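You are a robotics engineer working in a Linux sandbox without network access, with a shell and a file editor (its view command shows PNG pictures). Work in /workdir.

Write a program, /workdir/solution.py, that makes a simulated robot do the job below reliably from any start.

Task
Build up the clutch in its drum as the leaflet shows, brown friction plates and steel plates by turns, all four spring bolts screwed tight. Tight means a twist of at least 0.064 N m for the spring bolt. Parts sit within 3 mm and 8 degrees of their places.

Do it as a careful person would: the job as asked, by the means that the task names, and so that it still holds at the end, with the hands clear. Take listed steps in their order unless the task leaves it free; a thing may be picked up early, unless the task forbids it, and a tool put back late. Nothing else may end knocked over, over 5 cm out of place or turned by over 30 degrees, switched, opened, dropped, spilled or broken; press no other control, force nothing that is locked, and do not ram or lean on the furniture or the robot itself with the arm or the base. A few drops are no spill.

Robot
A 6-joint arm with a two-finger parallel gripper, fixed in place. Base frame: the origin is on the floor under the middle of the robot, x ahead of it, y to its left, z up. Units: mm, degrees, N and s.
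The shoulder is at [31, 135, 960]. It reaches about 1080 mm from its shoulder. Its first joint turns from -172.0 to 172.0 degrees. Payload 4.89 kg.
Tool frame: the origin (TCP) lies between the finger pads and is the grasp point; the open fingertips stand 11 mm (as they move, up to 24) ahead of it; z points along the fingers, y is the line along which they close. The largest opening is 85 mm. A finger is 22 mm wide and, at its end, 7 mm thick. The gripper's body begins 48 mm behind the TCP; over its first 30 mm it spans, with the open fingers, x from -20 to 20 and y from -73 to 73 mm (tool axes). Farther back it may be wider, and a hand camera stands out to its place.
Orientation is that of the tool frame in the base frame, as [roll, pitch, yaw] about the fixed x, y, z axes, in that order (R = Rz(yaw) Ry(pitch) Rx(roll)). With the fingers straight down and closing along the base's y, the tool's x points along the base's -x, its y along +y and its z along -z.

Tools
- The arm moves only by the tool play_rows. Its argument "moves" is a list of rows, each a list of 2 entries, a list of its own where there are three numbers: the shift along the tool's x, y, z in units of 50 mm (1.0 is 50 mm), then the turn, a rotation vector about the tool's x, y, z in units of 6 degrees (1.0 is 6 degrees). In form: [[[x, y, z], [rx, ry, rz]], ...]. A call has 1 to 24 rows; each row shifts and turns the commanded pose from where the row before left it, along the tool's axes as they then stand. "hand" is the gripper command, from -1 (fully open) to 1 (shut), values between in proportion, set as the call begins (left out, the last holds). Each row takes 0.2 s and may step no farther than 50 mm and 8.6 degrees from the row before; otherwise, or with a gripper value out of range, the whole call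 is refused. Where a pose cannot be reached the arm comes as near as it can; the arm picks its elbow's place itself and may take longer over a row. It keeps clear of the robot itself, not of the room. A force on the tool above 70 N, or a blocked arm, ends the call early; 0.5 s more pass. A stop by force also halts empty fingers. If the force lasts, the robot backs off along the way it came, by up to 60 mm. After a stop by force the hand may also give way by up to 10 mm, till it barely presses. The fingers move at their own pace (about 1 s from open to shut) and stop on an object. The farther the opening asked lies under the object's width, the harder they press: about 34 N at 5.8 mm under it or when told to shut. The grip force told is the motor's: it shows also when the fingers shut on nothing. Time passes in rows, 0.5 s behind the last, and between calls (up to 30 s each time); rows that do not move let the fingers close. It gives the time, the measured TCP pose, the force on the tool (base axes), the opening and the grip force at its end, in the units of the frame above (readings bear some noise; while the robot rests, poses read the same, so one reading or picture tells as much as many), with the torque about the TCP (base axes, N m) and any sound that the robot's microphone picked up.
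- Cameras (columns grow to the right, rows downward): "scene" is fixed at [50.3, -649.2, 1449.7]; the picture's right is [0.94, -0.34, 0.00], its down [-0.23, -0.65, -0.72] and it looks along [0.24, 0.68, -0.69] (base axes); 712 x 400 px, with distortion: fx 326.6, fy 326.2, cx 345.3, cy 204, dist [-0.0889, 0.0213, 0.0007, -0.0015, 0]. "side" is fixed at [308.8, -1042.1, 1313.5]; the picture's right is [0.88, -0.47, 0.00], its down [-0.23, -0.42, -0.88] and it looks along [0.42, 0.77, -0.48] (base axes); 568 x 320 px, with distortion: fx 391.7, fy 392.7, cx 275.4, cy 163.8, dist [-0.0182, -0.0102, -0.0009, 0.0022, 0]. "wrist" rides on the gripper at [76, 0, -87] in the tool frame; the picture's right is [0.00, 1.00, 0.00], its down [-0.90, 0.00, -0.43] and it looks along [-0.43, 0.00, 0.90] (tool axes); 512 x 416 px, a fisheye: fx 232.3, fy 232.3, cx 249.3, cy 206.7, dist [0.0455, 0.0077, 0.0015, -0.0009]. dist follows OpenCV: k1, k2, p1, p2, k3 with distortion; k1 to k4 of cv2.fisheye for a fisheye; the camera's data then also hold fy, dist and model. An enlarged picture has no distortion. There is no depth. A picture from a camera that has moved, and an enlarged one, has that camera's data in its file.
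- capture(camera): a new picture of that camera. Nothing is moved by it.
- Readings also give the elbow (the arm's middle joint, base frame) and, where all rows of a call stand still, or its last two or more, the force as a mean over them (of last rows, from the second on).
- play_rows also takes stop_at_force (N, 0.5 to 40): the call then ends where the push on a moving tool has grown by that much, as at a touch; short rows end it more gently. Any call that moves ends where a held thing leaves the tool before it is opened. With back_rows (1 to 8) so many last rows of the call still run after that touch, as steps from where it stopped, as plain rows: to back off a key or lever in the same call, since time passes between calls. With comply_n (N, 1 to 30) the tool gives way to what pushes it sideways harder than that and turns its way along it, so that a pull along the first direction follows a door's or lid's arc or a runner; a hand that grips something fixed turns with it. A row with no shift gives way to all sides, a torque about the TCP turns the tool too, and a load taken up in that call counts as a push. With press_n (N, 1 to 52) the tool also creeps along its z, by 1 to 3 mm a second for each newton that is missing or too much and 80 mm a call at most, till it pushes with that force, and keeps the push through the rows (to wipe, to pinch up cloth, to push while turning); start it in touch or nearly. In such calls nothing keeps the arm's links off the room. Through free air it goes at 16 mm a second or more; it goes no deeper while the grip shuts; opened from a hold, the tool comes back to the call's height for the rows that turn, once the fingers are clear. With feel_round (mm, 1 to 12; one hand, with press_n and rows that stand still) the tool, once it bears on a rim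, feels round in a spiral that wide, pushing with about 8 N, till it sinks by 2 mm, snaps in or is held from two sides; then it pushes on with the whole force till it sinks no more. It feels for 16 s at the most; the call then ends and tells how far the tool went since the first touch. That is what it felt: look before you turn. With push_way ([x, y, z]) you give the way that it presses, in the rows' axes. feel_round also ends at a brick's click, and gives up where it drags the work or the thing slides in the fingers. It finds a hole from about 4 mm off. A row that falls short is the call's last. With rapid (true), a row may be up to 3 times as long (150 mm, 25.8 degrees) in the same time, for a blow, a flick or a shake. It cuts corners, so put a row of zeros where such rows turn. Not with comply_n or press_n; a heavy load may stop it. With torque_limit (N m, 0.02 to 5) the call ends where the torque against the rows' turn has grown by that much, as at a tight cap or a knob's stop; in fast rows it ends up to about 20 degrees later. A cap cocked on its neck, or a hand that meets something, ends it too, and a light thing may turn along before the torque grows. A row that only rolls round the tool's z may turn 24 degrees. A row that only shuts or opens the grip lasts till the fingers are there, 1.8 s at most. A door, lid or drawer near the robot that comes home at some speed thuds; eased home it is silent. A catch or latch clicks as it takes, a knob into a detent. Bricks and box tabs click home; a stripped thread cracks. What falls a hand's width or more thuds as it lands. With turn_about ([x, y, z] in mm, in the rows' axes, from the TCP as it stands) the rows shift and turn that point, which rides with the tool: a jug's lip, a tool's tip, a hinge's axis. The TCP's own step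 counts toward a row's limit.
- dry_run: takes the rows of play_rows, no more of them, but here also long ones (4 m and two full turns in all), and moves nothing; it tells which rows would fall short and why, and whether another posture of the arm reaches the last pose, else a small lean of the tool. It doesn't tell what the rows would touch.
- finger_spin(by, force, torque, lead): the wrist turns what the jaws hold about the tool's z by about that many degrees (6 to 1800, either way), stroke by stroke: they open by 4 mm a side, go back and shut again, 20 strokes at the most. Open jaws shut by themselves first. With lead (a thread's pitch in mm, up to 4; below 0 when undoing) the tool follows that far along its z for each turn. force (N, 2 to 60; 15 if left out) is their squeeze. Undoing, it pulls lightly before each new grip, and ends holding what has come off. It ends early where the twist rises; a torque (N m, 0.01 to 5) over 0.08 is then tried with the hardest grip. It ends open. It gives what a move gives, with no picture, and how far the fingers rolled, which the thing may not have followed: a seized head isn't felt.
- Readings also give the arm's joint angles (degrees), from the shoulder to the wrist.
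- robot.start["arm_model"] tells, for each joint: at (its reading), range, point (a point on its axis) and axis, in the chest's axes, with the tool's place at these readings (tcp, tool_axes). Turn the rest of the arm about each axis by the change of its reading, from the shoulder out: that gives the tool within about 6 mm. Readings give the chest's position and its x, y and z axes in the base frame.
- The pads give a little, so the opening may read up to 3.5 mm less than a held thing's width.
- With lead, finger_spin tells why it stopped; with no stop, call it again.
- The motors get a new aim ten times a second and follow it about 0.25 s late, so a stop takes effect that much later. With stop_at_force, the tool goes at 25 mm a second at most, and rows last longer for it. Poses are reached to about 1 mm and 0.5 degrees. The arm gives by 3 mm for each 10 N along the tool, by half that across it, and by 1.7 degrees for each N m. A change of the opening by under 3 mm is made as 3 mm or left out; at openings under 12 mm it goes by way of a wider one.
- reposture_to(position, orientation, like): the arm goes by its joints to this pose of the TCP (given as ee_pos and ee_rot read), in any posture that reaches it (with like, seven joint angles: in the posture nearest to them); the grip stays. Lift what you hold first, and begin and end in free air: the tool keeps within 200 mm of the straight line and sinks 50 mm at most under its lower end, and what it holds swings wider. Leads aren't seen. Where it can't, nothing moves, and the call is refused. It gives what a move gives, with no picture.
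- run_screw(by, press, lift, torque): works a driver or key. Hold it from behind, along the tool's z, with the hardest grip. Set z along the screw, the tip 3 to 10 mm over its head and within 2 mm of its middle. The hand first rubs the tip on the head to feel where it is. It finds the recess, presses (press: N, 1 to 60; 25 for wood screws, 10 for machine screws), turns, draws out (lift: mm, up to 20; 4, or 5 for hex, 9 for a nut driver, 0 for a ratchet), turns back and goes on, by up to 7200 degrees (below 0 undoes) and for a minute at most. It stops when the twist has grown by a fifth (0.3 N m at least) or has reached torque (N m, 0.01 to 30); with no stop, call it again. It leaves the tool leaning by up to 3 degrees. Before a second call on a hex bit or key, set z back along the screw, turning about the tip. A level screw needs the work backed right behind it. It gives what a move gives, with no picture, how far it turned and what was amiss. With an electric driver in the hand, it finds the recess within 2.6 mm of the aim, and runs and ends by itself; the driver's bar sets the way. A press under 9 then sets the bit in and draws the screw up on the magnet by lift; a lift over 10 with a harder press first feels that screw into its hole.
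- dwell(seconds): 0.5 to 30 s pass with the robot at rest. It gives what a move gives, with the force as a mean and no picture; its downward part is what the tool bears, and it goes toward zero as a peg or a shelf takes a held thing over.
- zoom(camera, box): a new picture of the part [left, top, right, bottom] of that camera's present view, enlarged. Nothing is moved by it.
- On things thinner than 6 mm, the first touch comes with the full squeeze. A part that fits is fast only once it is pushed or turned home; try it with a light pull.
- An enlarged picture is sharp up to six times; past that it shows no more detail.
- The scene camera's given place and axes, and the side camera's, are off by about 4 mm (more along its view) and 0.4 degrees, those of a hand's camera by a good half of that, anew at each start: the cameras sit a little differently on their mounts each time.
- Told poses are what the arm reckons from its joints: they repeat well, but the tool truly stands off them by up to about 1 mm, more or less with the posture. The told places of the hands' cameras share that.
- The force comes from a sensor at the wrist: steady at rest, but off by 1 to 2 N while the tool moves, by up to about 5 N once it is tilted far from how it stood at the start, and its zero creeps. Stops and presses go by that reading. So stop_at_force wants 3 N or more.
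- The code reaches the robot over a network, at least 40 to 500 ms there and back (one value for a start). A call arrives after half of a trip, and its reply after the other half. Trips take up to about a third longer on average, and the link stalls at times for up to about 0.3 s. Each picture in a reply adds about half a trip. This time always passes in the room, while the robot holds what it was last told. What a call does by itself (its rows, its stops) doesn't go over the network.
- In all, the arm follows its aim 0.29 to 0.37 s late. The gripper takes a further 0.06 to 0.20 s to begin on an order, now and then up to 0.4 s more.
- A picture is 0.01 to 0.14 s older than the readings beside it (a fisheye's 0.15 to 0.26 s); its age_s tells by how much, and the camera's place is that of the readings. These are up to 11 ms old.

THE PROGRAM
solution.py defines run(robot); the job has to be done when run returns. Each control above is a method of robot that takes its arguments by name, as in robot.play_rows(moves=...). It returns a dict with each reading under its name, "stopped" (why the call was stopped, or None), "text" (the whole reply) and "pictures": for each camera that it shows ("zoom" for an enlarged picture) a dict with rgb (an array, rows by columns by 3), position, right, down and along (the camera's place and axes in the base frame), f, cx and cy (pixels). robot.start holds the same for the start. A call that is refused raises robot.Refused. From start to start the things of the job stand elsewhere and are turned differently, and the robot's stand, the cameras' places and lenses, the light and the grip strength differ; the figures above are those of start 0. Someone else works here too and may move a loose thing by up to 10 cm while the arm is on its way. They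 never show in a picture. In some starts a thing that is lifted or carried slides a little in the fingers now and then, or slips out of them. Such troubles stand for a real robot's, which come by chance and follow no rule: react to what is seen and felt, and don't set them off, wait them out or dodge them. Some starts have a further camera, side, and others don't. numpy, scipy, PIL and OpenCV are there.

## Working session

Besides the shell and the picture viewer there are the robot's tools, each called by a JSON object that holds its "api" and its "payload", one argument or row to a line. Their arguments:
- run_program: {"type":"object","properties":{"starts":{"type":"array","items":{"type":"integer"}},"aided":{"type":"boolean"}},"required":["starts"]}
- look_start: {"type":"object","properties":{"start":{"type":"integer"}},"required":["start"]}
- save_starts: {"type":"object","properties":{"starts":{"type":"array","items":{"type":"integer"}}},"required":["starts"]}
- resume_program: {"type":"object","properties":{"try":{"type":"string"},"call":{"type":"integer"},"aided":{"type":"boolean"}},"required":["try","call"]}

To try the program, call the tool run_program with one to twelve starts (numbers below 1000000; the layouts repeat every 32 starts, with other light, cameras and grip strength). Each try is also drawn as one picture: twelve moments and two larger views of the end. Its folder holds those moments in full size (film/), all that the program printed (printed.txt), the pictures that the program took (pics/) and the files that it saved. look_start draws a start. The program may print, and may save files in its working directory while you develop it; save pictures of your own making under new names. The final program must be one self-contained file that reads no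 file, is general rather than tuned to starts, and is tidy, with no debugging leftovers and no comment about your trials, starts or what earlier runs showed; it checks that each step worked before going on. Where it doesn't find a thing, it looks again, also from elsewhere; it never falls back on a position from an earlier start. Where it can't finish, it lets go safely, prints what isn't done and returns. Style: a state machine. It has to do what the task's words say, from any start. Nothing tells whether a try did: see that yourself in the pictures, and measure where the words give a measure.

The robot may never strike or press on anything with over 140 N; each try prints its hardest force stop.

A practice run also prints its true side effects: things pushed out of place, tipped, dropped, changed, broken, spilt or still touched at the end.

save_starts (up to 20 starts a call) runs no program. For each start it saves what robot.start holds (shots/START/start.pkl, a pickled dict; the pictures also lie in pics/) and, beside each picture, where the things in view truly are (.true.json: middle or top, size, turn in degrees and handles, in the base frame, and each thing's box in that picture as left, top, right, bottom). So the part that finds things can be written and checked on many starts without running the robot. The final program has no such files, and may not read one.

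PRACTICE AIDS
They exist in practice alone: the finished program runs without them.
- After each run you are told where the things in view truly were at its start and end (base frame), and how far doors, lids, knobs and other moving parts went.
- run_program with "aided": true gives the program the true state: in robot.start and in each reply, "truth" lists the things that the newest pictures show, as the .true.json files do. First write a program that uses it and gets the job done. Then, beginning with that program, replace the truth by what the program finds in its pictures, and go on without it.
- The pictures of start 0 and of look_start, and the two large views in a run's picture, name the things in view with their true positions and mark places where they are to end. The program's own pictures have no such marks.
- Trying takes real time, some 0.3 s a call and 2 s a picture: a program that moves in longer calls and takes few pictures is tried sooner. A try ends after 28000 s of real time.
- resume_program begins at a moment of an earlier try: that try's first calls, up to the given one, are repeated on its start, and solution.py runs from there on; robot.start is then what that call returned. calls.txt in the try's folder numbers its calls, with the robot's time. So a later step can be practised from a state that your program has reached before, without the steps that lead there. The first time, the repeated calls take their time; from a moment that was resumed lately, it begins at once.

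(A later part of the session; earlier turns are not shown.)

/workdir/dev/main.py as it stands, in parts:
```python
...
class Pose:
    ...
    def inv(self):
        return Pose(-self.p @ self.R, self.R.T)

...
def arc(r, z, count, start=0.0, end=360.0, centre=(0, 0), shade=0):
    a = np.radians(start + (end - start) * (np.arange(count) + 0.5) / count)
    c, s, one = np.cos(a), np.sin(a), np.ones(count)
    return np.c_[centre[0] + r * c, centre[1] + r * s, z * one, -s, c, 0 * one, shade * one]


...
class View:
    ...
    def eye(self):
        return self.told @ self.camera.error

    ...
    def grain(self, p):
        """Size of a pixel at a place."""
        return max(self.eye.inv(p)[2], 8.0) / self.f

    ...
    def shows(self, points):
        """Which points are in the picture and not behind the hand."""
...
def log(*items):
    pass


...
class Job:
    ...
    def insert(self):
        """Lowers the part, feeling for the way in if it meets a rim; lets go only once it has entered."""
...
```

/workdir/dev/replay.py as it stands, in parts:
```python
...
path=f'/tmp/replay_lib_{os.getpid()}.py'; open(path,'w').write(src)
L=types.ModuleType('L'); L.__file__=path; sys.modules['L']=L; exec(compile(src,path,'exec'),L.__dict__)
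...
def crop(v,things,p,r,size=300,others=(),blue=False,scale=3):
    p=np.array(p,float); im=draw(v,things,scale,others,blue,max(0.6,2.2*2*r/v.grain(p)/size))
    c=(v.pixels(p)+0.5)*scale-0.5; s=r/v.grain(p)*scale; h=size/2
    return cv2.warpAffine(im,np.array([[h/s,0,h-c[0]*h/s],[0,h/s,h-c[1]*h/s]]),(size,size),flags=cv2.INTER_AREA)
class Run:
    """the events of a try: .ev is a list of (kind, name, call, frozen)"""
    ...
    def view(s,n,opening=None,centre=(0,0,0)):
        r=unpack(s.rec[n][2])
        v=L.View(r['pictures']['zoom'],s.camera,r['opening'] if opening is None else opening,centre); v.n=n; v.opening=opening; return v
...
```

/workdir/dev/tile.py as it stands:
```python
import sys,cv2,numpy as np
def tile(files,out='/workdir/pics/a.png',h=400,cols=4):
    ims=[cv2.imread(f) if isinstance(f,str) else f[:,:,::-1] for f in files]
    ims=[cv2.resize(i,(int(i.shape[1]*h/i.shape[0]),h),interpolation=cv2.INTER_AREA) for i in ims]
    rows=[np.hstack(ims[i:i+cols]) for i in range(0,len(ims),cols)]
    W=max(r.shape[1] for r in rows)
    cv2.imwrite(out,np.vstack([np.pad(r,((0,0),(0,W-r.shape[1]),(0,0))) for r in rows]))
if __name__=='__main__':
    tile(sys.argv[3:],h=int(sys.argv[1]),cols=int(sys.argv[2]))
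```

```bash
cd /workdir; cat > /tmp/v2.py <<'E'
import sys,re; sys.path.insert(0,'/workdir/dev')
from replay import *
def best_view(R,p,after,r=70,size=330):
    out=[]
    for n in range(after,len(R.rec)):
        if R.rec[n][0]=='zoom' and not isinstance(R.rec[n][2],str):
            v=R.view(n,60,p); p=np.array(p,float)
            if v.eye.inv(p)[2]>20 and v.shows(p+L.arc(r*0.6,0,8)[:,:3]).all(): out.append((v.grain(p),n,v))
        if len(out)>=4: break
    out.sort(key=lambda t:t[0])
    return [crop(v,[],p,r,size) for _,_,v in out[:1]] or [np.zeros((size,size,3),np.uint8)]
def last_drop(run): return int(re.findall(r'#(\d+) t\d+ DROP',open(f'/workdir/runs/{run}/log.txt').read())[-1])
if __name__=='__main__':
    ims=[]
    for s,p,r in ((320,(720,-219,748),50),(321,(656,-90,775),80),(323,(788,-225,751),80),(325,(920,-165,825),75),(328,(860,-215,819),75),(333,(920,-115,825),75)):
        run=f'043_start{s}'; R=Run(run); ims+=best_view(R,p,last_drop(run)+2,r)
    cv2.imwrite('/tmp/v1.png',np.vstack([np.hstack(ims[:3]),np.hstack(ims[3:6])])[...,::-1])
E
python3 /tmp/v2.py
```

```text
(no output)
```

View /tmp/v1.png

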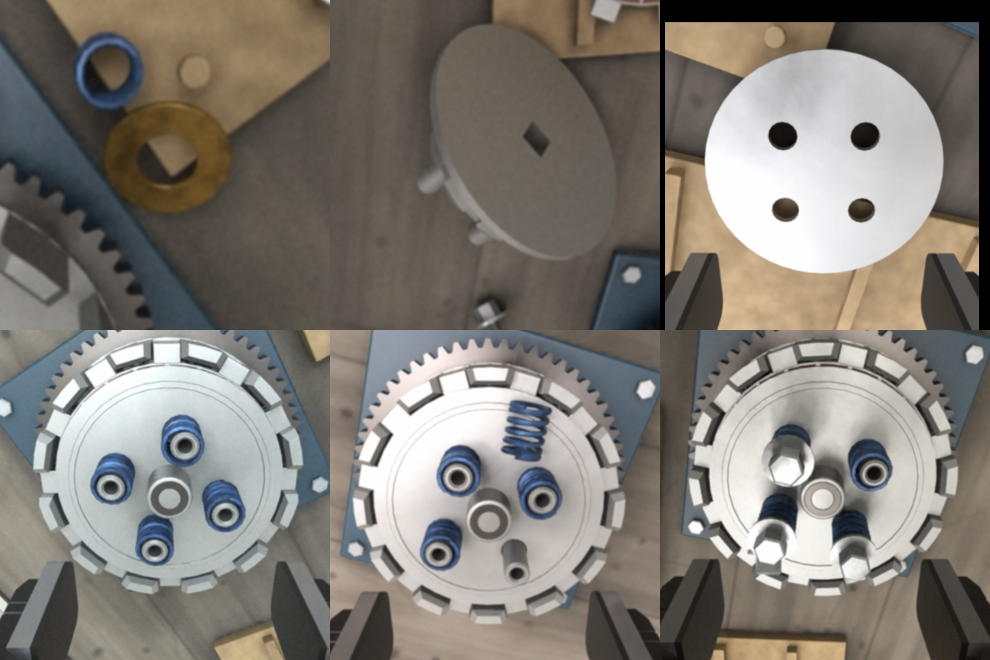

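```bash
cd /workdir; ls; ls runs | tail -20; wc -l src/*; cat dev/build.sh; cat dev/lg.sh
```

```text
dev
pics
runs
shots
solution.py
src
start0
036_start271
037_start271
038_start288
038_start289
038_start291
038_start294
038_start298
038_start301
039_start298
040_start288
041_start298
042_start298
043_start320
043_start321
043_start323
043_start325
043_start328
043_start330
043_start333
043_start335
  122 src/a_geometry.py
  256 src/b_shapes.py
  159 src/c_arm.py
  343 src/d_vision.py
  164 src/e_bench.py
  199 src/f_grips.py
  642 src/g_job.py
 1885 total
#!/bin/bash
# builds main.py (the program) and solution.py (the program plus optional development trailers)
cd /workdir
cat src/[a-z]_*.py > dev/main.py
cp dev/main.py solution.py
for t in "$@"; do cat dev/$t >> solution.py; done
python3 -c "import ast;ast.parse(open('/workdir/solution.py').read())"
#!/bin/bash
# lg.sh run [from call] [to call] [grep -v pattern]
awk -v a=${2:-0} -v b=${3:-99999} '{n=substr($1,2)+0; if (substr($1,1,1)!="#" || (n>=a && n<=b)) print}' /workdir/runs/$1/log.txt | grep -v "${4:-identify}" | sed 's/ t[0-9]* / /' | cut -c1-170
```

```bash
cd /workdir; cat src/g_job.py
```

```text
# ------------------------------------------------------------------ the job

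TIGHT = 0.11
THREAD_PITCH = 1.0
SCREWED_DOWN = 1.3      # how far over its place a tight bolt may be seen
BOLT_REST = 5.8         # how far over its place a bolt stands before it is turned
REACH_ALONG = 440       # how far to either side of the drum the hand goes to look
SEVERAL, MANY, MOST = 4, 6, 24      # tries at one step
UPRIGHT = [about_z(spin) for spin in range(0, BOLT.period, 15)]


def log(*items):
    pass


class GiveUp(Exception):
    """The job can't be finished."""


class Job:
    """The state machine: each state is a method that returns the next one."""

    def __init__(self, robot):
        self.robot = robot
        self.arm = Arm(robot)
        self.camera = Camera(self.arm)
        self.bench = None
        self.part = None        # the thing that is being moved
        self.aside = False      # whether it is only being moved out of the way, or to a better place
        self.grip = None
        self.in_hand = None     # its pose in the tool's axes, while it is held
        self.seat = None        # the pose in which it is to be let go
        self.wanted = None      # the shape that is being looked for
        self.clues = {}         # for each shape the places where one went missing
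        self.shifted = []       # things that have been put aside
        self.bare_top = []      # places where the hub has stood
        self.tight = False      # whether the twist on the last bolt rose
        self.tried = []         # tool poses of the grips that were tried in this step
        self.tries = 0

    def work(self, state):
        try:
            while state:
                state = state()
        except (GiveUp, self.robot.Refused) as reason:
            self.give_up(reason)

    def count_try(self, failure):
        self.tries += 1
        if self.tries > MOST:
            raise GiveUp(failure)

    def give_up(self, reason):
        log('GiveUp:', reason)
        left = ORDER[len(self.bench.fitted):] if self.bench else ORDER
        print(f'Not finished: {reason}. Still to be fitted: {", ".join(shape.name for shape in left) or "nothing"}.')
        with contextlib.suppress(GiveUp, self.robot.Refused):
            if self.in_hand:
                self.put_aside()
            self.arm.move(self.arm.drawn_in(self.arm.aim.raised(80)))
            self.arm.set_hand(FULL_OPENING)

    # -- moving and looking

    def lowest(self, tool):
        """Height of the lowest point of the hand and its load."""
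        things = [Thing(hand_shape(round(self.arm.opening)), tool), Thing(CAMERA_HOUSING, tool)]
        if self.in_hand:
            things.append(Thing(self.part.shape, tool @ self.in_hand))
        return min(thing.heights.min() for thing in things)

    def travel(self, goal):
        """Goes to a pose over everything that stands on the way; tells whether the load came along."""
        arm = self.arm
        for margin in (12, 70):
            ends = (arm.aim, goal)
            if self.bench:
                way = [arm.drawn_in(pose) for pose in [arm.aim] + arm.line_to(arm.aim, goal, 60)]
                passed = {thing for pose in way for thing in self.bench.near(pose.p, 110)}
                clear = margin + max([self.bench.top + 40] + [thing.heights.max() for thing in passed])
                height = clear + max(pose.p[2] - self.lowest(pose) for pose in way)
                ends = [arm.drawn_in(pose.raised(max(0.0, height - pose.p[2]))) for pose in ends]
            if not arm.move(*ends, goal, settle=True):
                return True
            if arm.lost_load and self.in_hand:
                return False
            arm.rest()
        raise GiveUp('the way is blocked')

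    def pointing_at(self, p, distance, yaw=0.0):
        """The pose nearest to upright from which the tool points at a place; yaw counts from straight outward."""
        out = self.arm.outward(p)
        for lean in range(0, 46, 2):
            back = turn(-lean * heading(out + 90)) @ UP
            pose = Pose(p + distance * back, hand_down(out + yaw, back))
            if self.arm.reaches(pose, 8):
                break
        return self.arm.drawn_in(pose)

    def view_from(self, pose, centre, radius):
        if self.bench:
            highest = max([self.bench.top] + [thing.heights.max() for thing in self.bench.near(pose.p, 110)])
            pose = self.arm.drawn_in(pose.raised(max(0.0, highest + 10 - self.lowest(pose))))
        self.travel(pose)
        return self.camera.look(centre, radius)

    def yaw_of(self, tool):
        """A tool's yaw, counted from straight outward."""
        return wrap(Pose(R=tool.R @ HAND_DOWN).yaw - self.arm.outward(tool.p))

    def look_into_drum(self, z, radius, distance=75):
        """Two views of the clutch, the first from the side on which the camera is."""
        centre = at_height(self.bench.drum.pose.p, max(z, self.bench.top + DRUM_TOP))
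        yaw = float(np.clip(self.yaw_of(self.arm.aim), -100, 100))
        self.arm.set_hand(60)
        return [self.view_from(self.pointing_at(centre, distance, way), centre, radius) for way in (yaw, yaw - np.copysign(100, yaw))]

    def scan(self, p, distance=160, radius=125, turned=0):
        """Looks round a place from two sides for all that is missing; returns the views."""
        yaws = sorted((turned - 70, turned + 70), key=lambda yaw: abs(self.yaw_of(self.arm.aim) - yaw))
        views = [self.view_from(self.pointing_at(p, distance, yaw), p, radius) for yaw in yaws]
        for shape in (HUB, PRESSURE, FRICTION, STEEL, WASHER, SPRING, BOLT, KIT):
            if self.bench.missing(shape) > 0:
                self.bench.discover(shape, views, p, radius)
        return views

    def lose_sight_of(self, *places):
        """Notes where the part may be, so that it is looked for there first."""
        self.wanted = self.part.shape
        self.clues[self.wanted] = list(places) + self.clues.get(self.wanted, [])[:2]
        return self.search

    # -- the clutch so far

    @property
    def step(self):
        return ORDER[len(self.bench.fitted)]

    @property
    def clutch(self):
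        return [self.bench.drum] + self.bench.fitted

    def final_pose(self, shape):
        """Where the next part belongs."""
        bench = self.bench
        drum, stack = bench.drum.pose, [thing.shape for thing in bench.fitted]
        if shape in (WASHER, HUB):
            return drum.raised(DRUM_FLOOR + WASHER.height * (shape is HUB))
        hub = bench.fitted[1].pose
        plates = HUB_FLANGE + sum(plate.height for plate in stack if plate in (FRICTION, STEEL))
        if shape in (SPRING, BOLT):
            z = plates + PRESSURE.outline[0, 2] if shape is SPRING else POST_TOP - SHANK
            return level(hub(POSTS[stack.count(shape)] + UP * z))
        return level(at_height(drum.p if shape is FRICTION else hub.p, hub.p[2] + plates), drum.yaw if shape is FRICTION else hub.yaw)

    def accept(self, pose, views):
        """Counts the part as fitted.  The hub has play on its shaft, so its turn is measured anew."""
        bench = self.bench
        self.part.pose, self.tries, self.tried = pose, 0, []
        bench.fitted.append(self.part)
        if len(bench.fitted) > 2:
            hub = bench.fitted[1]
            seen, share = fit(HUB, hub.pose, views, [0.2, 0.2, 0.05, 0.05, 0.05, 3], 2.0, [t for t in self.clutch if t is not hub])
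            log('hub', seen.yaw, share)
            if share > 0.45:
                hub.pose = level(hub.pose.p, seen.yaw)
        return self.choose

    def seats(self):
        """The poses, with their costs, in which the held part may be let go in the clutch."""
        shape = self.part.shape
        final = self.final_pose(shape)
        tips = (final @ self.in_hand.inv)(hand_shape(round(self.grip.width - 3.5)).corners)[:, 2].min()
        rises = [(0, 0.0)]
        if self.grip.inside:
            rises = [(0, self.bench.fitted[1].pose.p[2] + HUB_WALL_TOP + 0.6 - tips)]
        elif shape is WASHER:
            rises = [(0, SHAFT_TOP - WASHER.height - DRUM_FLOOR)]
        elif shape is PRESSURE:
            rises = [(0, 0.0), (25, 18.0)]
        elif shape is SPRING:
            rises = [(0, 0.5), (3, 8.0), (6, 15.0)]
        elif shape is BOLT:
            rises = [(0, BOLT_REST)]
        step = shape.period if shape in (HUB, FRICTION, STEEL, PRESSURE) else 10
        return [(cost, level(final.p + UP * rise, final.yaw + yaw)) for cost, rise in rises for yaw in range(0, 360, step)]

    def places_aside(self, part):
        """Free places for a part, as (cost, point on the surface); a washer is best left on a rail."""
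        bench, shape, small = self.bench, part.shape, part.shape in SMALL
        bare = [p + [x, y, 0] for p in self.bare_top for x, y in ((0, 0), (20, 0), (0, 20), (0, -20))[:4 if small else 1]]
        raised = [kit.pose(WASHER_BAR) for kit in bench.known(KIT) if shape is WASHER]
        for rack in bench.known(RACK):
            bare += [rack.pose((0, y, BOARD_TOP)) for y in (-100, 0, 100) if small]
            spots = itertools.product((-52, 52), (-100, 0, 100)) if shape is WASHER else itertools.product((-80, 80), (-75, 75))
            raised += [rack.pose((*spot, RAIL_TOP)) for spot in spots if shape not in (SPRING, BOLT)]
        reach = np.hypot(*shape.corners[:, :2].T).max() + (12 if shape is WASHER else 25 if small else 3)
        others = np.vstack([thing.pose(thing.shape.skin[::5]) for thing in bench.things if thing is not part and thing.shape not in (RACK, KIT)])
        handy = 800 if small else 900
        return [(cost + apart(p, part.middle) / 100 + max(0.0, apart(p, self.arm.shoulder) - handy) / 10, p)
                for cost, places in ((15 * (shape is WASHER), bare), (0, raised)) for p in places
                if np.hypot(*(others - p)[:, :2].T).min() > reach and apart(p, part.middle) > (10 if small else 110)]

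    def seats_aside(self, p):
        """Poses in which the held part lies steady at a place, the handier for the next grip the cheaper."""
        shape, across = self.part.shape, self.arm.outward(p) + 90
        closing = bearing(self.in_hand.R[1]) - 90
        seats = []
        for cost, tilt in SET_DOWN.get(shape, ((0, 0),)):
            for way, spin in itertools.product(range(0, 360, 30), (0, 180) if tilt % 180 else (0,)):
                R = about_z(across + way) @ turn([0, tilt, 0]) @ about_z(spin - closing)
                if shape is SPRING and abs(self.in_hand.R[1, 2]) > 0.7:
                    R = R @ about_z(closing - bearing(self.in_hand.R[2]))
                origin = at_height(p - R @ shape.middle, p[2] - (shape.corners @ R[2]).min())
                seats.append((cost + abs(wrap(way, 180)) / 8 * (tilt % 180 > 0), Pose(origin, R)))
        return seats

    # -- states: getting to know the bench

    def find_drum(self):
        self.count_try('the drum could not be measured')
        self.arm.set_hand(FULL_OPENING)
        for distance, way in itertools.product((780, 600), (-12, -42, 18, -72, 48, 78)):
            centre = self.arm.shoulder + distance * heading(way) - UP * 210
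            view = self.view_from(self.pointing_at(centre, 320), centre, 270)
            found = [sighting for rise in range(-80, 81, 20)
                     for sighting in sightings(DRUM, [view], view.on_plane(centre, centre[2] + rise), 230, range(0, 90, 3), 1)]
            for _, base in sorted(found, key=lambda sighting: -sighting[0])[:2]:
                pose, share = identify(DRUM, base(DRUM.middle), [view], [base.R], 12, 40)
                log('drum', way, pose, share)
                if share > FOUND[DRUM]:
                    out = self.arm.outward(pose.p)
                    self.bench = Bench(Thing(DRUM, level(pose.p, out + wrap(pose.yaw - out, 90))))
                    return self.calibrate
        raise GiveUp('the drum was not found')

    def calibrate(self):
        """Measures the drum and the camera's seat on the hand, from four sides and by a touch."""
        arm, drum = self.arm, self.bench.drum
        centre = drum.pose(UP * DRUM_TOP)
        views = [self.view_from(self.pointing_at(centre, 90, yaw), drum.middle + UP * 15, 85) for yaw in (-110, -35, 40, 115)]
        drum.pose, share = self.camera.calibrate(drum.pose, views)
        log('calibrated', drum, self.camera.error, share)
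        if share < FOUND[DRUM]:
            self.camera.error = Pose()
            return self.find_drum

        arm.set_hand(45)
        touch = Pose(drum.pose(UP * (DRUM_FLOOR + tip_lead(arm.opening))), hand_down(drum.pose.yaw))
        arm.move(self.pointing_at(touch.p, 70), touch.raised(14))
        felt = arm.move(touch.raised(-14), step=2, stop_at_force=4)
        rise = arm.pose.p[2] - touch.p[2]
        arm.move(self.pointing_at(centre, 90))
        if not felt or abs(rise) > 9:
            return self.find_drum
        self.camera.error = self.camera.error.shifted(self.camera.mount.R.T @ UP * -rise)
        self.bench, self.tries = Bench(Thing(DRUM, drum.pose.raised(rise))), 0
        log('touch', rise, self.bench.drum, self.camera.error, self.camera.grey)
        arm.set_hand(FULL_OPENING)
        return self.survey

    def survey(self):
        """Finds the large things from high up, then the small ones round the drum."""
        bench = self.bench
        frame = bench.drum.pose.raised(RAIL_TOP)
        stations = [frame([-70, y, 0]) for y in (REACH_ALONG, 230, 0, -230, -REACH_ALONG)]
        views = [self.view_from(self.pointing_at(p, 300), p, 215) for p in stations]
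        for shape in (HUB, PRESSURE, FRICTION, STEEL, RACK):
            bench.discover(shape, views, frame([-70, 0, 0]), 520)
        for x, y in ((-165, -70), (-20, -130), (-150, -190), (-130, 70), (-20, 130)):
            if any(bench.missing(shape) for shape in SMALL + (KIT,)):
                self.scan(frame([x, y, 0]))
        log('survey', {shape.name: bench.missing(shape) for shape in FOUND if shape is not DRUM and bench.missing(shape)})
        self.wanted = next((shape for shape in ORDER if bench.missing(shape)), None)
        return self.search if self.wanted else self.choose

    def search(self):
        """Looks for a part: where it went missing, near its like, and all over the bench once it is needed."""
        bench, shape = self.bench, self.wanted
        frame = bench.drum.pose.raised(RAIL_TOP)
        missing = bench.missing(shape)
        needed = shape is self.step and missing == ORDER[len(bench.fitted):].count(shape)
        kin = [thing.middle for thing in bench.loose + bench.fixed if thing.shape in ((KIT,) if shape in SMALL else (PRESSURE, shape))]
        clues = [frame(np.clip(frame.inv(p), [-400, -REACH_ALONG, 0], [60, REACH_ALONG, 0]))
                 for p in self.clues.get(shape) or kin[:1] or [frame([-165, 0, 0])]]
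        distance, radius, rows, columns = (160, 125, 3, 8) if shape in SMALL else (200, 165, 2, 6)
        stations = [frame([x, y, 0]) for x in np.linspace(-200, 30, rows) for y in np.linspace(-REACH_ALONG, REACH_ALONG, columns)]
< truncated lines 289-375 >
...rt)
        spread = [2, 2, 2, 6, 6, 8] if shape in (SPRING, BOLT) else [2, 2, 2, 2, 2, 3]
        pose, share = fit(shape, part.pose, views, spread, 3.0, others)
        log('locate', Thing(shape, pose), pose(shape.middle) - part.middle, share)
        if share < FOUND[shape] + 0.15:
            pose, share = max((pose, share), identify(shape, part.middle, views, resting_turns(shape), 9, 8, others), key=lambda found: found[1])
            log('again', Thing(shape, pose), share)
        if share < FOUND[shape]:
            bench.loose.remove(part)
            bench.not_there.append(part)
            return self.lose_sight_of(part.middle)
        part.pose = at_rest(shape, pose)
        _, self.grip = self.plan(part, self.aside, -1.5)
        if not self.grip or (bench.lying_on(part) and not covered):
            return self.choose
        return self.grasp

    def grasp(self):
        arm, part, grip = self.arm, self.part, self.grip
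        tool = part.pose @ grip.tool
        log('grasp', 'lean', between(-tool.axis, UP), 'entry', grip.entry, 'cost', grip.cost, 'flush' * grip.flush)
        self.tried.append(tool)
        arm.set_hand(grip.entry)
        way_in = arm.drawn_in(tool.shifted(-70 * tool.axis))
        if np.linalg.norm(arm.aim.p - way_in.p) > 12 or np.linalg.norm(arm.aim.R - way_in.R) > 0.3:
            self.travel(way_in)
        # Inside a ring the fingers' sloping backs limit the depth, so they are sent a little too deep.
        goal = tool.raised(3.5 if grip.flush else -1.5 * grip.inside)
        stopped = arm.move(way_in, tool.shifted(-36 * tool.axis), settle=True) or arm.feel_to(goal, -18 * tool.axis, 5)
        short = (tool.p - arm.pose.p) @ tool.axis
        log('down', stopped, short, arm.pose.p - tool.p)
        if stopped and short > 2.0 + 3.5 * grip.flush:
            arm.move(way_in)
            return self.choose
        if grip.flush:
            arm.move(tool.raised(-4), step=1, stop_at_force=3)
            arm.move(arm.aim.raised(-2.5 if grip.inside else -1.0))
            log('flush', arm.pose.p - tool.p, turn_vector(arm.pose.R @ tool.R.T) @ tool.R, arm.force, np.array(arm.reading['ft_torque']) * 10)
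        arm.set_hand(grip.hold)
        log('gripped', arm.opening, arm.reading['grasp_force'])
        if not grip.inside and not arm.pinches(grip.width):
            arm.set_hand(grip.entry)
            arm.move(way_in)
            return self.choose
        self.in_hand = grip.centred(arm.pose.inv @ part.pose)
        self.bench.loose.remove(part)
        if part.shape is HUB and part.pose.p[2] < self.bench.top + 3:
            self.bare_top.append(at_height(part.pose.p, self.bench.top))
        arm.move(arm.aim.raised(22), step=8)
        return self.dropped if arm.lost_load else self.put_aside if self.aside else self.carry

    def dropped(self):
        """The part has left the hand: just now if the hand felt it go, else anywhere since it was taken."""
        arm, source = self.arm, self.part.middle
        log('dropped', arm.reading['stopped'], arm.pose)
        here = (arm.pose @ self.in_hand)(self.part.shape.middle)
        places = [here] if arm.lost_load or apart(here, source) < 60 else [source, (source + here) / 2, here]
        self.in_hand = None
        arm.rest()
        arm.set_hand(self.grip.release)
        arm.move(arm.drawn_in(arm.aim.raised(40)))
        return self.lose_sight_of(*places)

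    def measure_held(self, view, others=()):
        """Measures the part in the hand, where it may have slid; tells whether it is there."""
        shape, slender = self.part.shape, self.part.shape in (SPRING, BOLT)
        guess, axes = view.tool @ self.in_hand, view.tool.R
        spread = {SPRING: [0.7, 0.4, 0.7, 0.5, 2, 0.5], BOLT: [0.7, 0.4, 0.7, 0.2, 0.2 if self.part.pose.tilt < 1 else 2, 4]}.get(shape, [2, 1, 2, 2, 3, 3])
        pose, share = fit(shape, guess, [view], spread, 1.5 if slender else 3.0, others, axes)
        log('held', shape, (pose(shape.middle) - guess(shape.middle)) @ axes, turn_vector(pose.R @ guess.R.T) @ axes, share)
        least = FOUND[shape] - 0.1 * slender
        if share < least + 0.05:
            shifts = grid(9, 1.5).reshape(-1, 3) @ axes[:, [0, 2, 1]].T
            places = guess(shape.middle) + shifts[np.hypot(*shifts[:, :2].T) < (2.2 if slender else np.inf)]
            turns = [turn(angle * axes[:, 1]) @ guess.R for angle in range(-24, 25, 4)]
            slid, better = best_fit(shape, turns, places, [view], 1.5, spread, others, axes)
            log('slid', (slid(shape.middle) - guess(shape.middle)) @ axes, turn_vector(slid.R @ guess.R.T) @ axes, better)
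            if better > (0.85 if shape is SPRING else max(least, share + 0.12)):
                pose, share = slid, better
        if share > least - 0.1 * slender:
            self.in_hand = view.tool.inv @ pose
        return share > least if self.grip.inside else self.arm.pinches(self.grip.width)

    def put_aside(self):
        arm, part = self.arm, self.part
        plans = []
        for cost, p in sorted(self.places_aside(part), key=lambda place: place[0])[:5]:
            extra, seat = plan_release(arm, Surroundings(arm, self.bench, p), self.grip, self.in_hand, self.seats_aside(p))
            plans.append((cost + extra, seat))
        cost, seat = min(plans, key=lambda plan: plan[0], default=(np.inf, None))
        log('aside', cost, seat)
        tool = (seat or part.pose) @ self.in_hand.inv
        if not self.travel(arm.drawn_in(tool.raised(35))):
            return self.dropped
        if self.grip.inside and not self.measure_held(self.camera.look((arm.pose @ self.in_hand).p, part.shape.radius + 14)):
            return self.dropped
        if arm.move(tool.raised(14)) or not arm.move(tool.raised(-2.5), step=3, stop_at_force=4):
            arm.rest()
        part.pose = arm.pose @ self.in_hand
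        self.let_go()
        self.bench.loose.append(part)
        self.shifted.append(part)
        return self.choose

    def let_go(self):
        arm = self.arm
        arm.set_hand(self.grip.release)
        self.in_hand = None
        arm.move(arm.drawn_in(arm.aim.shifted(-30 * arm.aim.axis)), step=10)

    # -- states: fitting it

    def carry(self):
        """Brings the part over its place in the clutch."""
        surroundings = Surroundings(self.arm, self.bench, self.bench.drum.middle)
        cost, self.seat = plan_release(self.arm, surroundings, self.grip, self.in_hand, self.seats())
        log('carry', cost, self.seat and self.seat.p)
        if not self.seat:
            return self.put_aside
        highest = max(thing.heights.max() for thing in self.clutch)
        over = Pose(at_height(self.seat.p, highest + (16 if self.part.shape in (SPRING, BOLT) else 10)), self.seat.R)
        return self.align if self.travel(over @ self.in_hand.inv) else self.dropped

    def align(self):
        """Measures the held part and its place in one picture, so that the arm's own errors drop out."""
        arm, bench, shape = self.arm, self.bench, self.part.shape
        before = arm.pose @ self.in_hand
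        on_post = shape in (SPRING, BOLT)
        view = self.camera.look(before.p, 34) if on_post else self.camera.look(before.p - UP * 15, 78)
        if not self.measure_held(view, self.clutch):
            return self.dropped
        held = Thing(shape, view.tool @ self.in_hand)
        if np.linalg.norm(held.middle - before(shape.middle)) > 4 or between(held.pose.axis, before.axis) > 6:
            self.count_try(f'the {shape.name} does not stay put in the hand')
            return self.carry
        if on_post:
            guess = level(at_height(self.seat.p, bench.fitted[1].pose.p[2] + POST_TOP))
            pose, share = fit(POST, guess, [view], [1.5, 1.5, 0.1, 0.1, 0.1, 0.1], 2.0, [held])
        else:
            guess = bench.drum.pose
            pose, share = fit(DRUM, guess, [view], [1, 1, 0.3, 0.1, 0.1, 0.2], 1.5, bench.fitted + [held])
        log('place', pose.p - guess.p, share)
        seat = min((seat for _, seat in self.seats()), key=lambda seat: np.linalg.norm(seat.R - self.seat.R) + abs(seat.p[2] - self.seat.p[2]) / 100)
        self.seat = seat.shifted((pose.p - guess.p) * [1, 1, 0] * (share > 0.4))
        return self.insert

    def insert(self):
        """Lowers the part, feeling for the way in if it meets a rim; lets go only once it has entered."""
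        arm, shape = self.arm, self.part.shape
        goal, over = self.seat @ self.in_hand.inv, arm.aim

        def short():
            return arm.pose.p[2] - goal.p[2]
        beyond = {HUB: 1.0, PRESSURE: 1.0, BOLT: 4.0}.get(shape, 0.0)
        stopped = arm.feel_to(goal.raised(-beyond), UP * (over.p[2] - goal.p[2] + beyond - 6), 8)
        log('insert', stopped, short(), arm.pose.p - goal.p, arm.force)
        on_rim = short()
        if on_rim > 1.8 and not arm.lost_load:
            arm.reading = self.robot.play_rows(moves=[STILL] * 2, press_n=8, feel_round=2.5, push_way=(arm.aim.R.T @ -UP).tolist())
            arm.rest()
            log('felt', arm.pose.p - goal.p, arm.force)
            if 1.0 < short() < on_rim - 2:
                arm.move(Pose(at_height(arm.aim.p, goal.p[2]), arm.aim.R), step=2, stop_at_force=10)
                log('felt on', arm.pose.p - goal.p, arm.force)
        entered = abs(short()) < 2.7 if shape is BOLT else short() < (2.5 if shape in (FRICTION, STEEL) else 12)
        if not entered and not arm.lost_load and self.tries < MANY:
            self.tries += 1
            arm.move(Pose(at_height(arm.aim.p, over.p[2]), arm.aim.R), step=10)
            return self.carry
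        self.let_go()
        return self.verify

    def is_seated(self, pose, final):
        """Whether a part that is seen at a pose lies as it should."""
        shape = self.part.shape
        across, over, tilt = {WASHER: (2.5, 0.65, 5), SPRING: (2.6, 2.5, 8), BOLT: (3.0, 3.0, 12)}.get(shape, (2.8, 1.5, 2))
        if self.tries > SEVERAL:
            over, tilt = max(over, 2.5), max(tilt, 6)
        off = pose(shape.middle) - final(shape.middle)
        return np.hypot(*off[:2]) < across and -3 < off[2] < over and pose.tilt < tilt

    def verify(self):
        """Checks that the part lies where it belongs."""
        part, shape = self.part, self.part.shape
        final = self.final_pose(shape)
        expected = Pose(final.p + UP * BOLT_REST * (shape is BOLT), self.seat.R)
        views = self.look_into_drum(final.p[2], 52 if shape in (SPRING, BOLT) else 72)
        if shape is BOLT:
            pose, share = identify(BOLT, expected(BOLT.middle), views, UPRIGHT, 3, 5, self.clutch)
        else:
            pose, share = fit(shape, expected, views, [1.5, 1.5, 2, 2, 2, 3], 2.0, self.clutch)
        log('verify', shape, pose(shape.middle) - expected(shape.middle), pose.tilt, wrap(pose.yaw - expected.yaw), share)
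        if share < FOUND[shape] or not self.is_seated(pose, expected):
            other, better = identify(shape, expected(shape.middle) + UP * 20, views, resting_turns(shape), 12, 22, self.clutch)
            log('verify wide', other(shape.middle) - expected(shape.middle), other.tilt, wrap(other.yaw - expected.yaw), better)
            if better > share + 0.05 and other(shape.middle)[2] > expected(shape.middle)[2] - 3:
                pose, share = other, better
        part.pose = pose
        if share < FOUND[shape] - 0.1:
            return self.lose_sight_of(final.p)
        if self.is_seated(pose, expected):
            return self.screw if shape is BOLT else self.accept(level(final.p, pose.yaw), views)
        if shape in (WASHER, FRICTION, STEEL) and apart(pose.p, final.p) < 8 and pose.tilt < 15:
            return self.settle
        self.bench.loose.append(part)
        return self.choose

    def settle(self):
        """Rubs a ring that has caught on a rim to its place, with the fingertips on its face."""
        arm, part = self.arm, self.part
        self.count_try(f'the {part.shape.name} does not go home')
        opening, final = 22 if part.shape is WASHER else FULL_OPENING, self.final_pose(part.shape)
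        twist = wrap(final.yaw - part.pose.yaw, part.shape.period)
        yaw = self.bench.drum.pose.yaw
        touch = Pose(part.pose.p + UP * (part.shape.height + tip_lead(opening)), hand_down(yaw - twist))
        arm.set_hand(opening)
        self.travel(touch.raised(35))
        height = part.pose.p[2] - final.p[2]
        arm.feel_to(touch.raised(-3 - height), UP * (12 + height), 4)
        centre = at_height(final.p, arm.pose.p[2] - 1.0)
        log('settle', arm.pose.p - touch.p, arm.force)
        arm.move(*[Pose(centre + 0.08 * i * heading(50 * i), hand_down(yaw + 2 * np.sin(i / 3))) for i in range(22)], Pose(centre, hand_down(yaw)))
        log('settled', arm.pose.p - touch.p, arm.force)
        arm.move(arm.aim.raised(35), step=10)
        return self.verify

    def screw(self):
        """Turns the bolt in by its head until the twist rises."""
        arm, bolt = self.arm, self.part
        post = self.final_pose(BOLT)
        yaw = arm.outward(post.p) + wrap(bolt.pose.yaw + 30 - arm.outward(post.p), 60)
        tool = Pose(at_height(post.p, bolt.pose.p[2] + FLANGE_TOP + 1.8 + tip_lead(HEAD_WIDTH)), hand_down(yaw))
        arm.set_hand(HEAD_WIDTH + 9)
        self.travel(tool.raised(25))
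        stopped = arm.feel_to(tool, UP * 12, 5)
        log('on head', stopped, arm.pose.p - tool.p)
        for _ in range(4):
            arm.reading = self.robot.finger_spin(by=1200, force=20, torque=TIGHT, lead=THREAD_PITCH)
            log('spin', arm.reading['stopped'], arm.reading['fingers rolled'], arm.pose.p - tool.p)
            if arm.reading['stopped']:
                break
        self.tight = 'torque asked for' in (arm.reading['stopped'] or '')
        arm.rest()
        arm.move(arm.aim.raised(25), step=10)
        return self.inspect

    def inspect(self):
        """A bolt is tight when the twist has risen and its flange is down on the post."""
        post = self.final_pose(BOLT)
        views = self.look_into_drum(post(BOLT.middle)[2], 52)
        pose, share = identify(BOLT, post(BOLT.middle) + UP * 3, views, UPRIGHT, 3, 8, self.clutch)
        log('screwed', pose(BOLT.middle) - post(BOLT.middle), pose.tilt, share)
        seen = share > FOUND[BOLT] - 0.1
        down = pose(BOLT.middle)[2] - post(BOLT.middle)[2] < SCREWED_DOWN * (2 if self.tries > SEVERAL else 1)
        if seen and down and self.tight:
            return self.accept(level(post.p, pose.yaw), views)
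        self.count_try('a bolt does not get tight')
        self.part.pose = pose
        return self.screw if seen and apart(pose(BOLT.middle), post.p) < 3 else self.verify

    def finish(self):
        self.travel(self.pointing_at(self.bench.drum.pose([-150, 0, 0]), 300))
        print('The clutch is built up and its four bolts are tight.')


def run(robot):
    job = Job(robot)
    job.work(job.find_drum)
```

```bash
cd /workdir; sed -n 280,380p src/g_job.py
```

```text
        bench, shape = self.bench, self.wanted
        frame = bench.drum.pose.raised(RAIL_TOP)
        missing = bench.missing(shape)
        needed = shape is self.step and missing == ORDER[len(bench.fitted):].count(shape)
        kin = [thing.middle for thing in bench.loose + bench.fixed if thing.shape in ((KIT,) if shape in SMALL else (PRESSURE, shape))]
        clues = [frame(np.clip(frame.inv(p), [-400, -REACH_ALONG, 0], [60, REACH_ALONG, 0]))
                 for p in self.clues.get(shape) or kin[:1] or [frame([-165, 0, 0])]]
        distance, radius, rows, columns = (160, 125, 3, 8) if shape in SMALL else (200, 165, 2, 6)
        stations = [frame([x, y, 0]) for x in np.linspace(-200, 30, rows) for y in np.linspace(-REACH_ALONG, REACH_ALONG, columns)]
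        stations.sort(key=lambda p: apart(p, clues[0]))
        self.arm.set_hand(FULL_OPENING)
        for turned in (0, 60) if needed else (0,):
            for p in clues + stations[:None if needed else 5]:
                views = self.scan(p, distance, radius, turned)
                if bench.missing(shape) == missing and shape.outline is not None and shape in self.clues:
                    bench.discover(shape, views, p, 0.85 * radius, leaning=True)
                if bench.missing(shape) == missing and p is clues[-1] and shape in self.clues:
                    self.search_clutch(shape)
                if bench.missing(shape) < missing:
                    return self.choose
        if needed:
            raise GiveUp(f'no {shape.name} was found')
        return self.choose

    def search_clutch(self, shape):
        """Looks for a part that has fallen into the drum or onto the clutch."""
        bench = self.bench
        floor = max([bench.top + DRUM_FLOOR] + [thing.pose.p[2] + 4 for thing in bench.fitted if thing.shape not in SMALL])
        views = self.look_into_drum(floor, 90, 100)
        places = np.vstack([at_height(bench.drum.pose.p, floor + rise) + shape.middle + grid(63 if shape in SMALL else 30, 3).reshape(-1, 3)
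                            for rise in range(-3, 40, 7)])
        for thing in bench.known(shape) * (shape in SMALL):
            places = places[np.linalg.norm(places - thing.middle, axis=1) > 16]
        pose, share = best_fit(shape, resting_turns(shape), places, views, 3.0, [4, 4, 6, 15, 15, 15], self.clutch)
        log('on clutch', Thing(shape, pose), share)
        if share > FOUND[shape] + 0.1 and pose(shape.middle)[2] > floor:
            bench.loose.append(Thing(shape, pose))

    # -- states: fetching a part

    def choose(self):
        """Picks the part that is easiest to take for the next step, or else what has to be moved first."""
        bench = self.bench
        if len(bench.fitted) == len(ORDER):
            return self.finish
        self.count_try(f'the {self.step.name} could not be fitted')
        parts = [thing for thing in bench.loose if thing.shape is self.step]
        for things, aside, least in self.ways_on(parts):
            plans = [(*self.plan(thing, aside, least), thing) for thing in things if not aside or self.places_aside(thing)]
            cost, self.grip, self.part = min(plans, key=lambda plan: plan[0], default=(np.inf, None, None))
            if self.grip:
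                self.aside = aside
                if not parts:
                    self.clues[self.step] = [self.part.middle]
                log('choose', self.part, aside, cost)
                return self.locate
        if parts:
            raise GiveUp(f'there is no room to grip the {self.step.name}')
        self.wanted = self.step
        return self.search

    def ways_on(self, parts):
        """What may be taken next, the best first: the things, whether to put them aside, and the room that the hand needs."""
        bench = self.bench
        free = [part for part in parts if not bench.lying_on(part)]
        blocking = [thing for part in parts for thing in bench.lying_on(part) if not bench.lying_on(thing)]
        if not parts and self.step not in self.clues and self.step in (FRICTION, STEEL):
            blocking = [thing for thing in bench.loose if thing.shape is PRESSURE and thing not in self.shifted]
        yield free, False, 0.8
        yield blocking, True, 0.8
        yield free, True, 0.8
        yield [thing for part in free for thing in bench.near(part.middle, 45, part)
               if thing in bench.loose and self.plan(part, True, 0.8, thing)[1]], True, 0.8
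        yield parts, False, -1.5
        yield parts + blocking, True, -1.5

    def plan(self, part, aside, least, *gone):
        """The best grip on a part, with its cost, if some things were gone; a spring may be taken by either end."""
        surroundings, plans = Surroundings(self.arm, self.bench, part.middle, part, *gone), []
        for part.pose in [part.pose] + [part.pose @ Pose(UP * SPRING_LENGTH, turn([180, 0, 0]))] * (part.shape is SPRING):
            plans.append((*plan_grip(self.arm, surroundings, part, not aside, least, self.tried), part.pose))
        cost, grip, part.pose = min(plans, key=lambda plan: plan[0])
        return cost, grip

    def locate(self):
        """Measures the chosen part from close by, the last time from where the hand sets out for it."""
        bench, part = self.bench, self.part
        shape, tool, covered = part.shape, part.pose @ self.grip.tool, bench.lying_on(part)
        self.arm.set_hand(max(self.grip.entry, 60))
        radius = shape.radius + 14
        views = []
        if shape in (SPRING, BOLT):
            yaw = self.yaw_of(tool)
            views.append(self.view_from(self.pointing_at(part.middle, 90, yaw - np.copysign(100, yaw)), part.middle, radius))
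        views.append(self.view_from(self.arm.drawn_in(tool.shifted(-70 * tool.axis)), part.middle, radius))
        others = bench.in_front(part.middle, part)
        spread = [2, 2, 2, 6, 6, 8] if shape in (SPRING, BOLT) else [2, 2, 2, 2, 2, 3]
        pose, share = fit(shape, part.pose, views, spread, 3.0, others)
        log('locate', Thing(shape, pose), pose(shape.middle) - part.middle, share)
        if share < FOUND[shape] + 0.15:
            pose, share = max((pose, share), identify(shape, part.middle, views, resting_turns(shape), 9, 8, others), key=lambda found: found[1])
```

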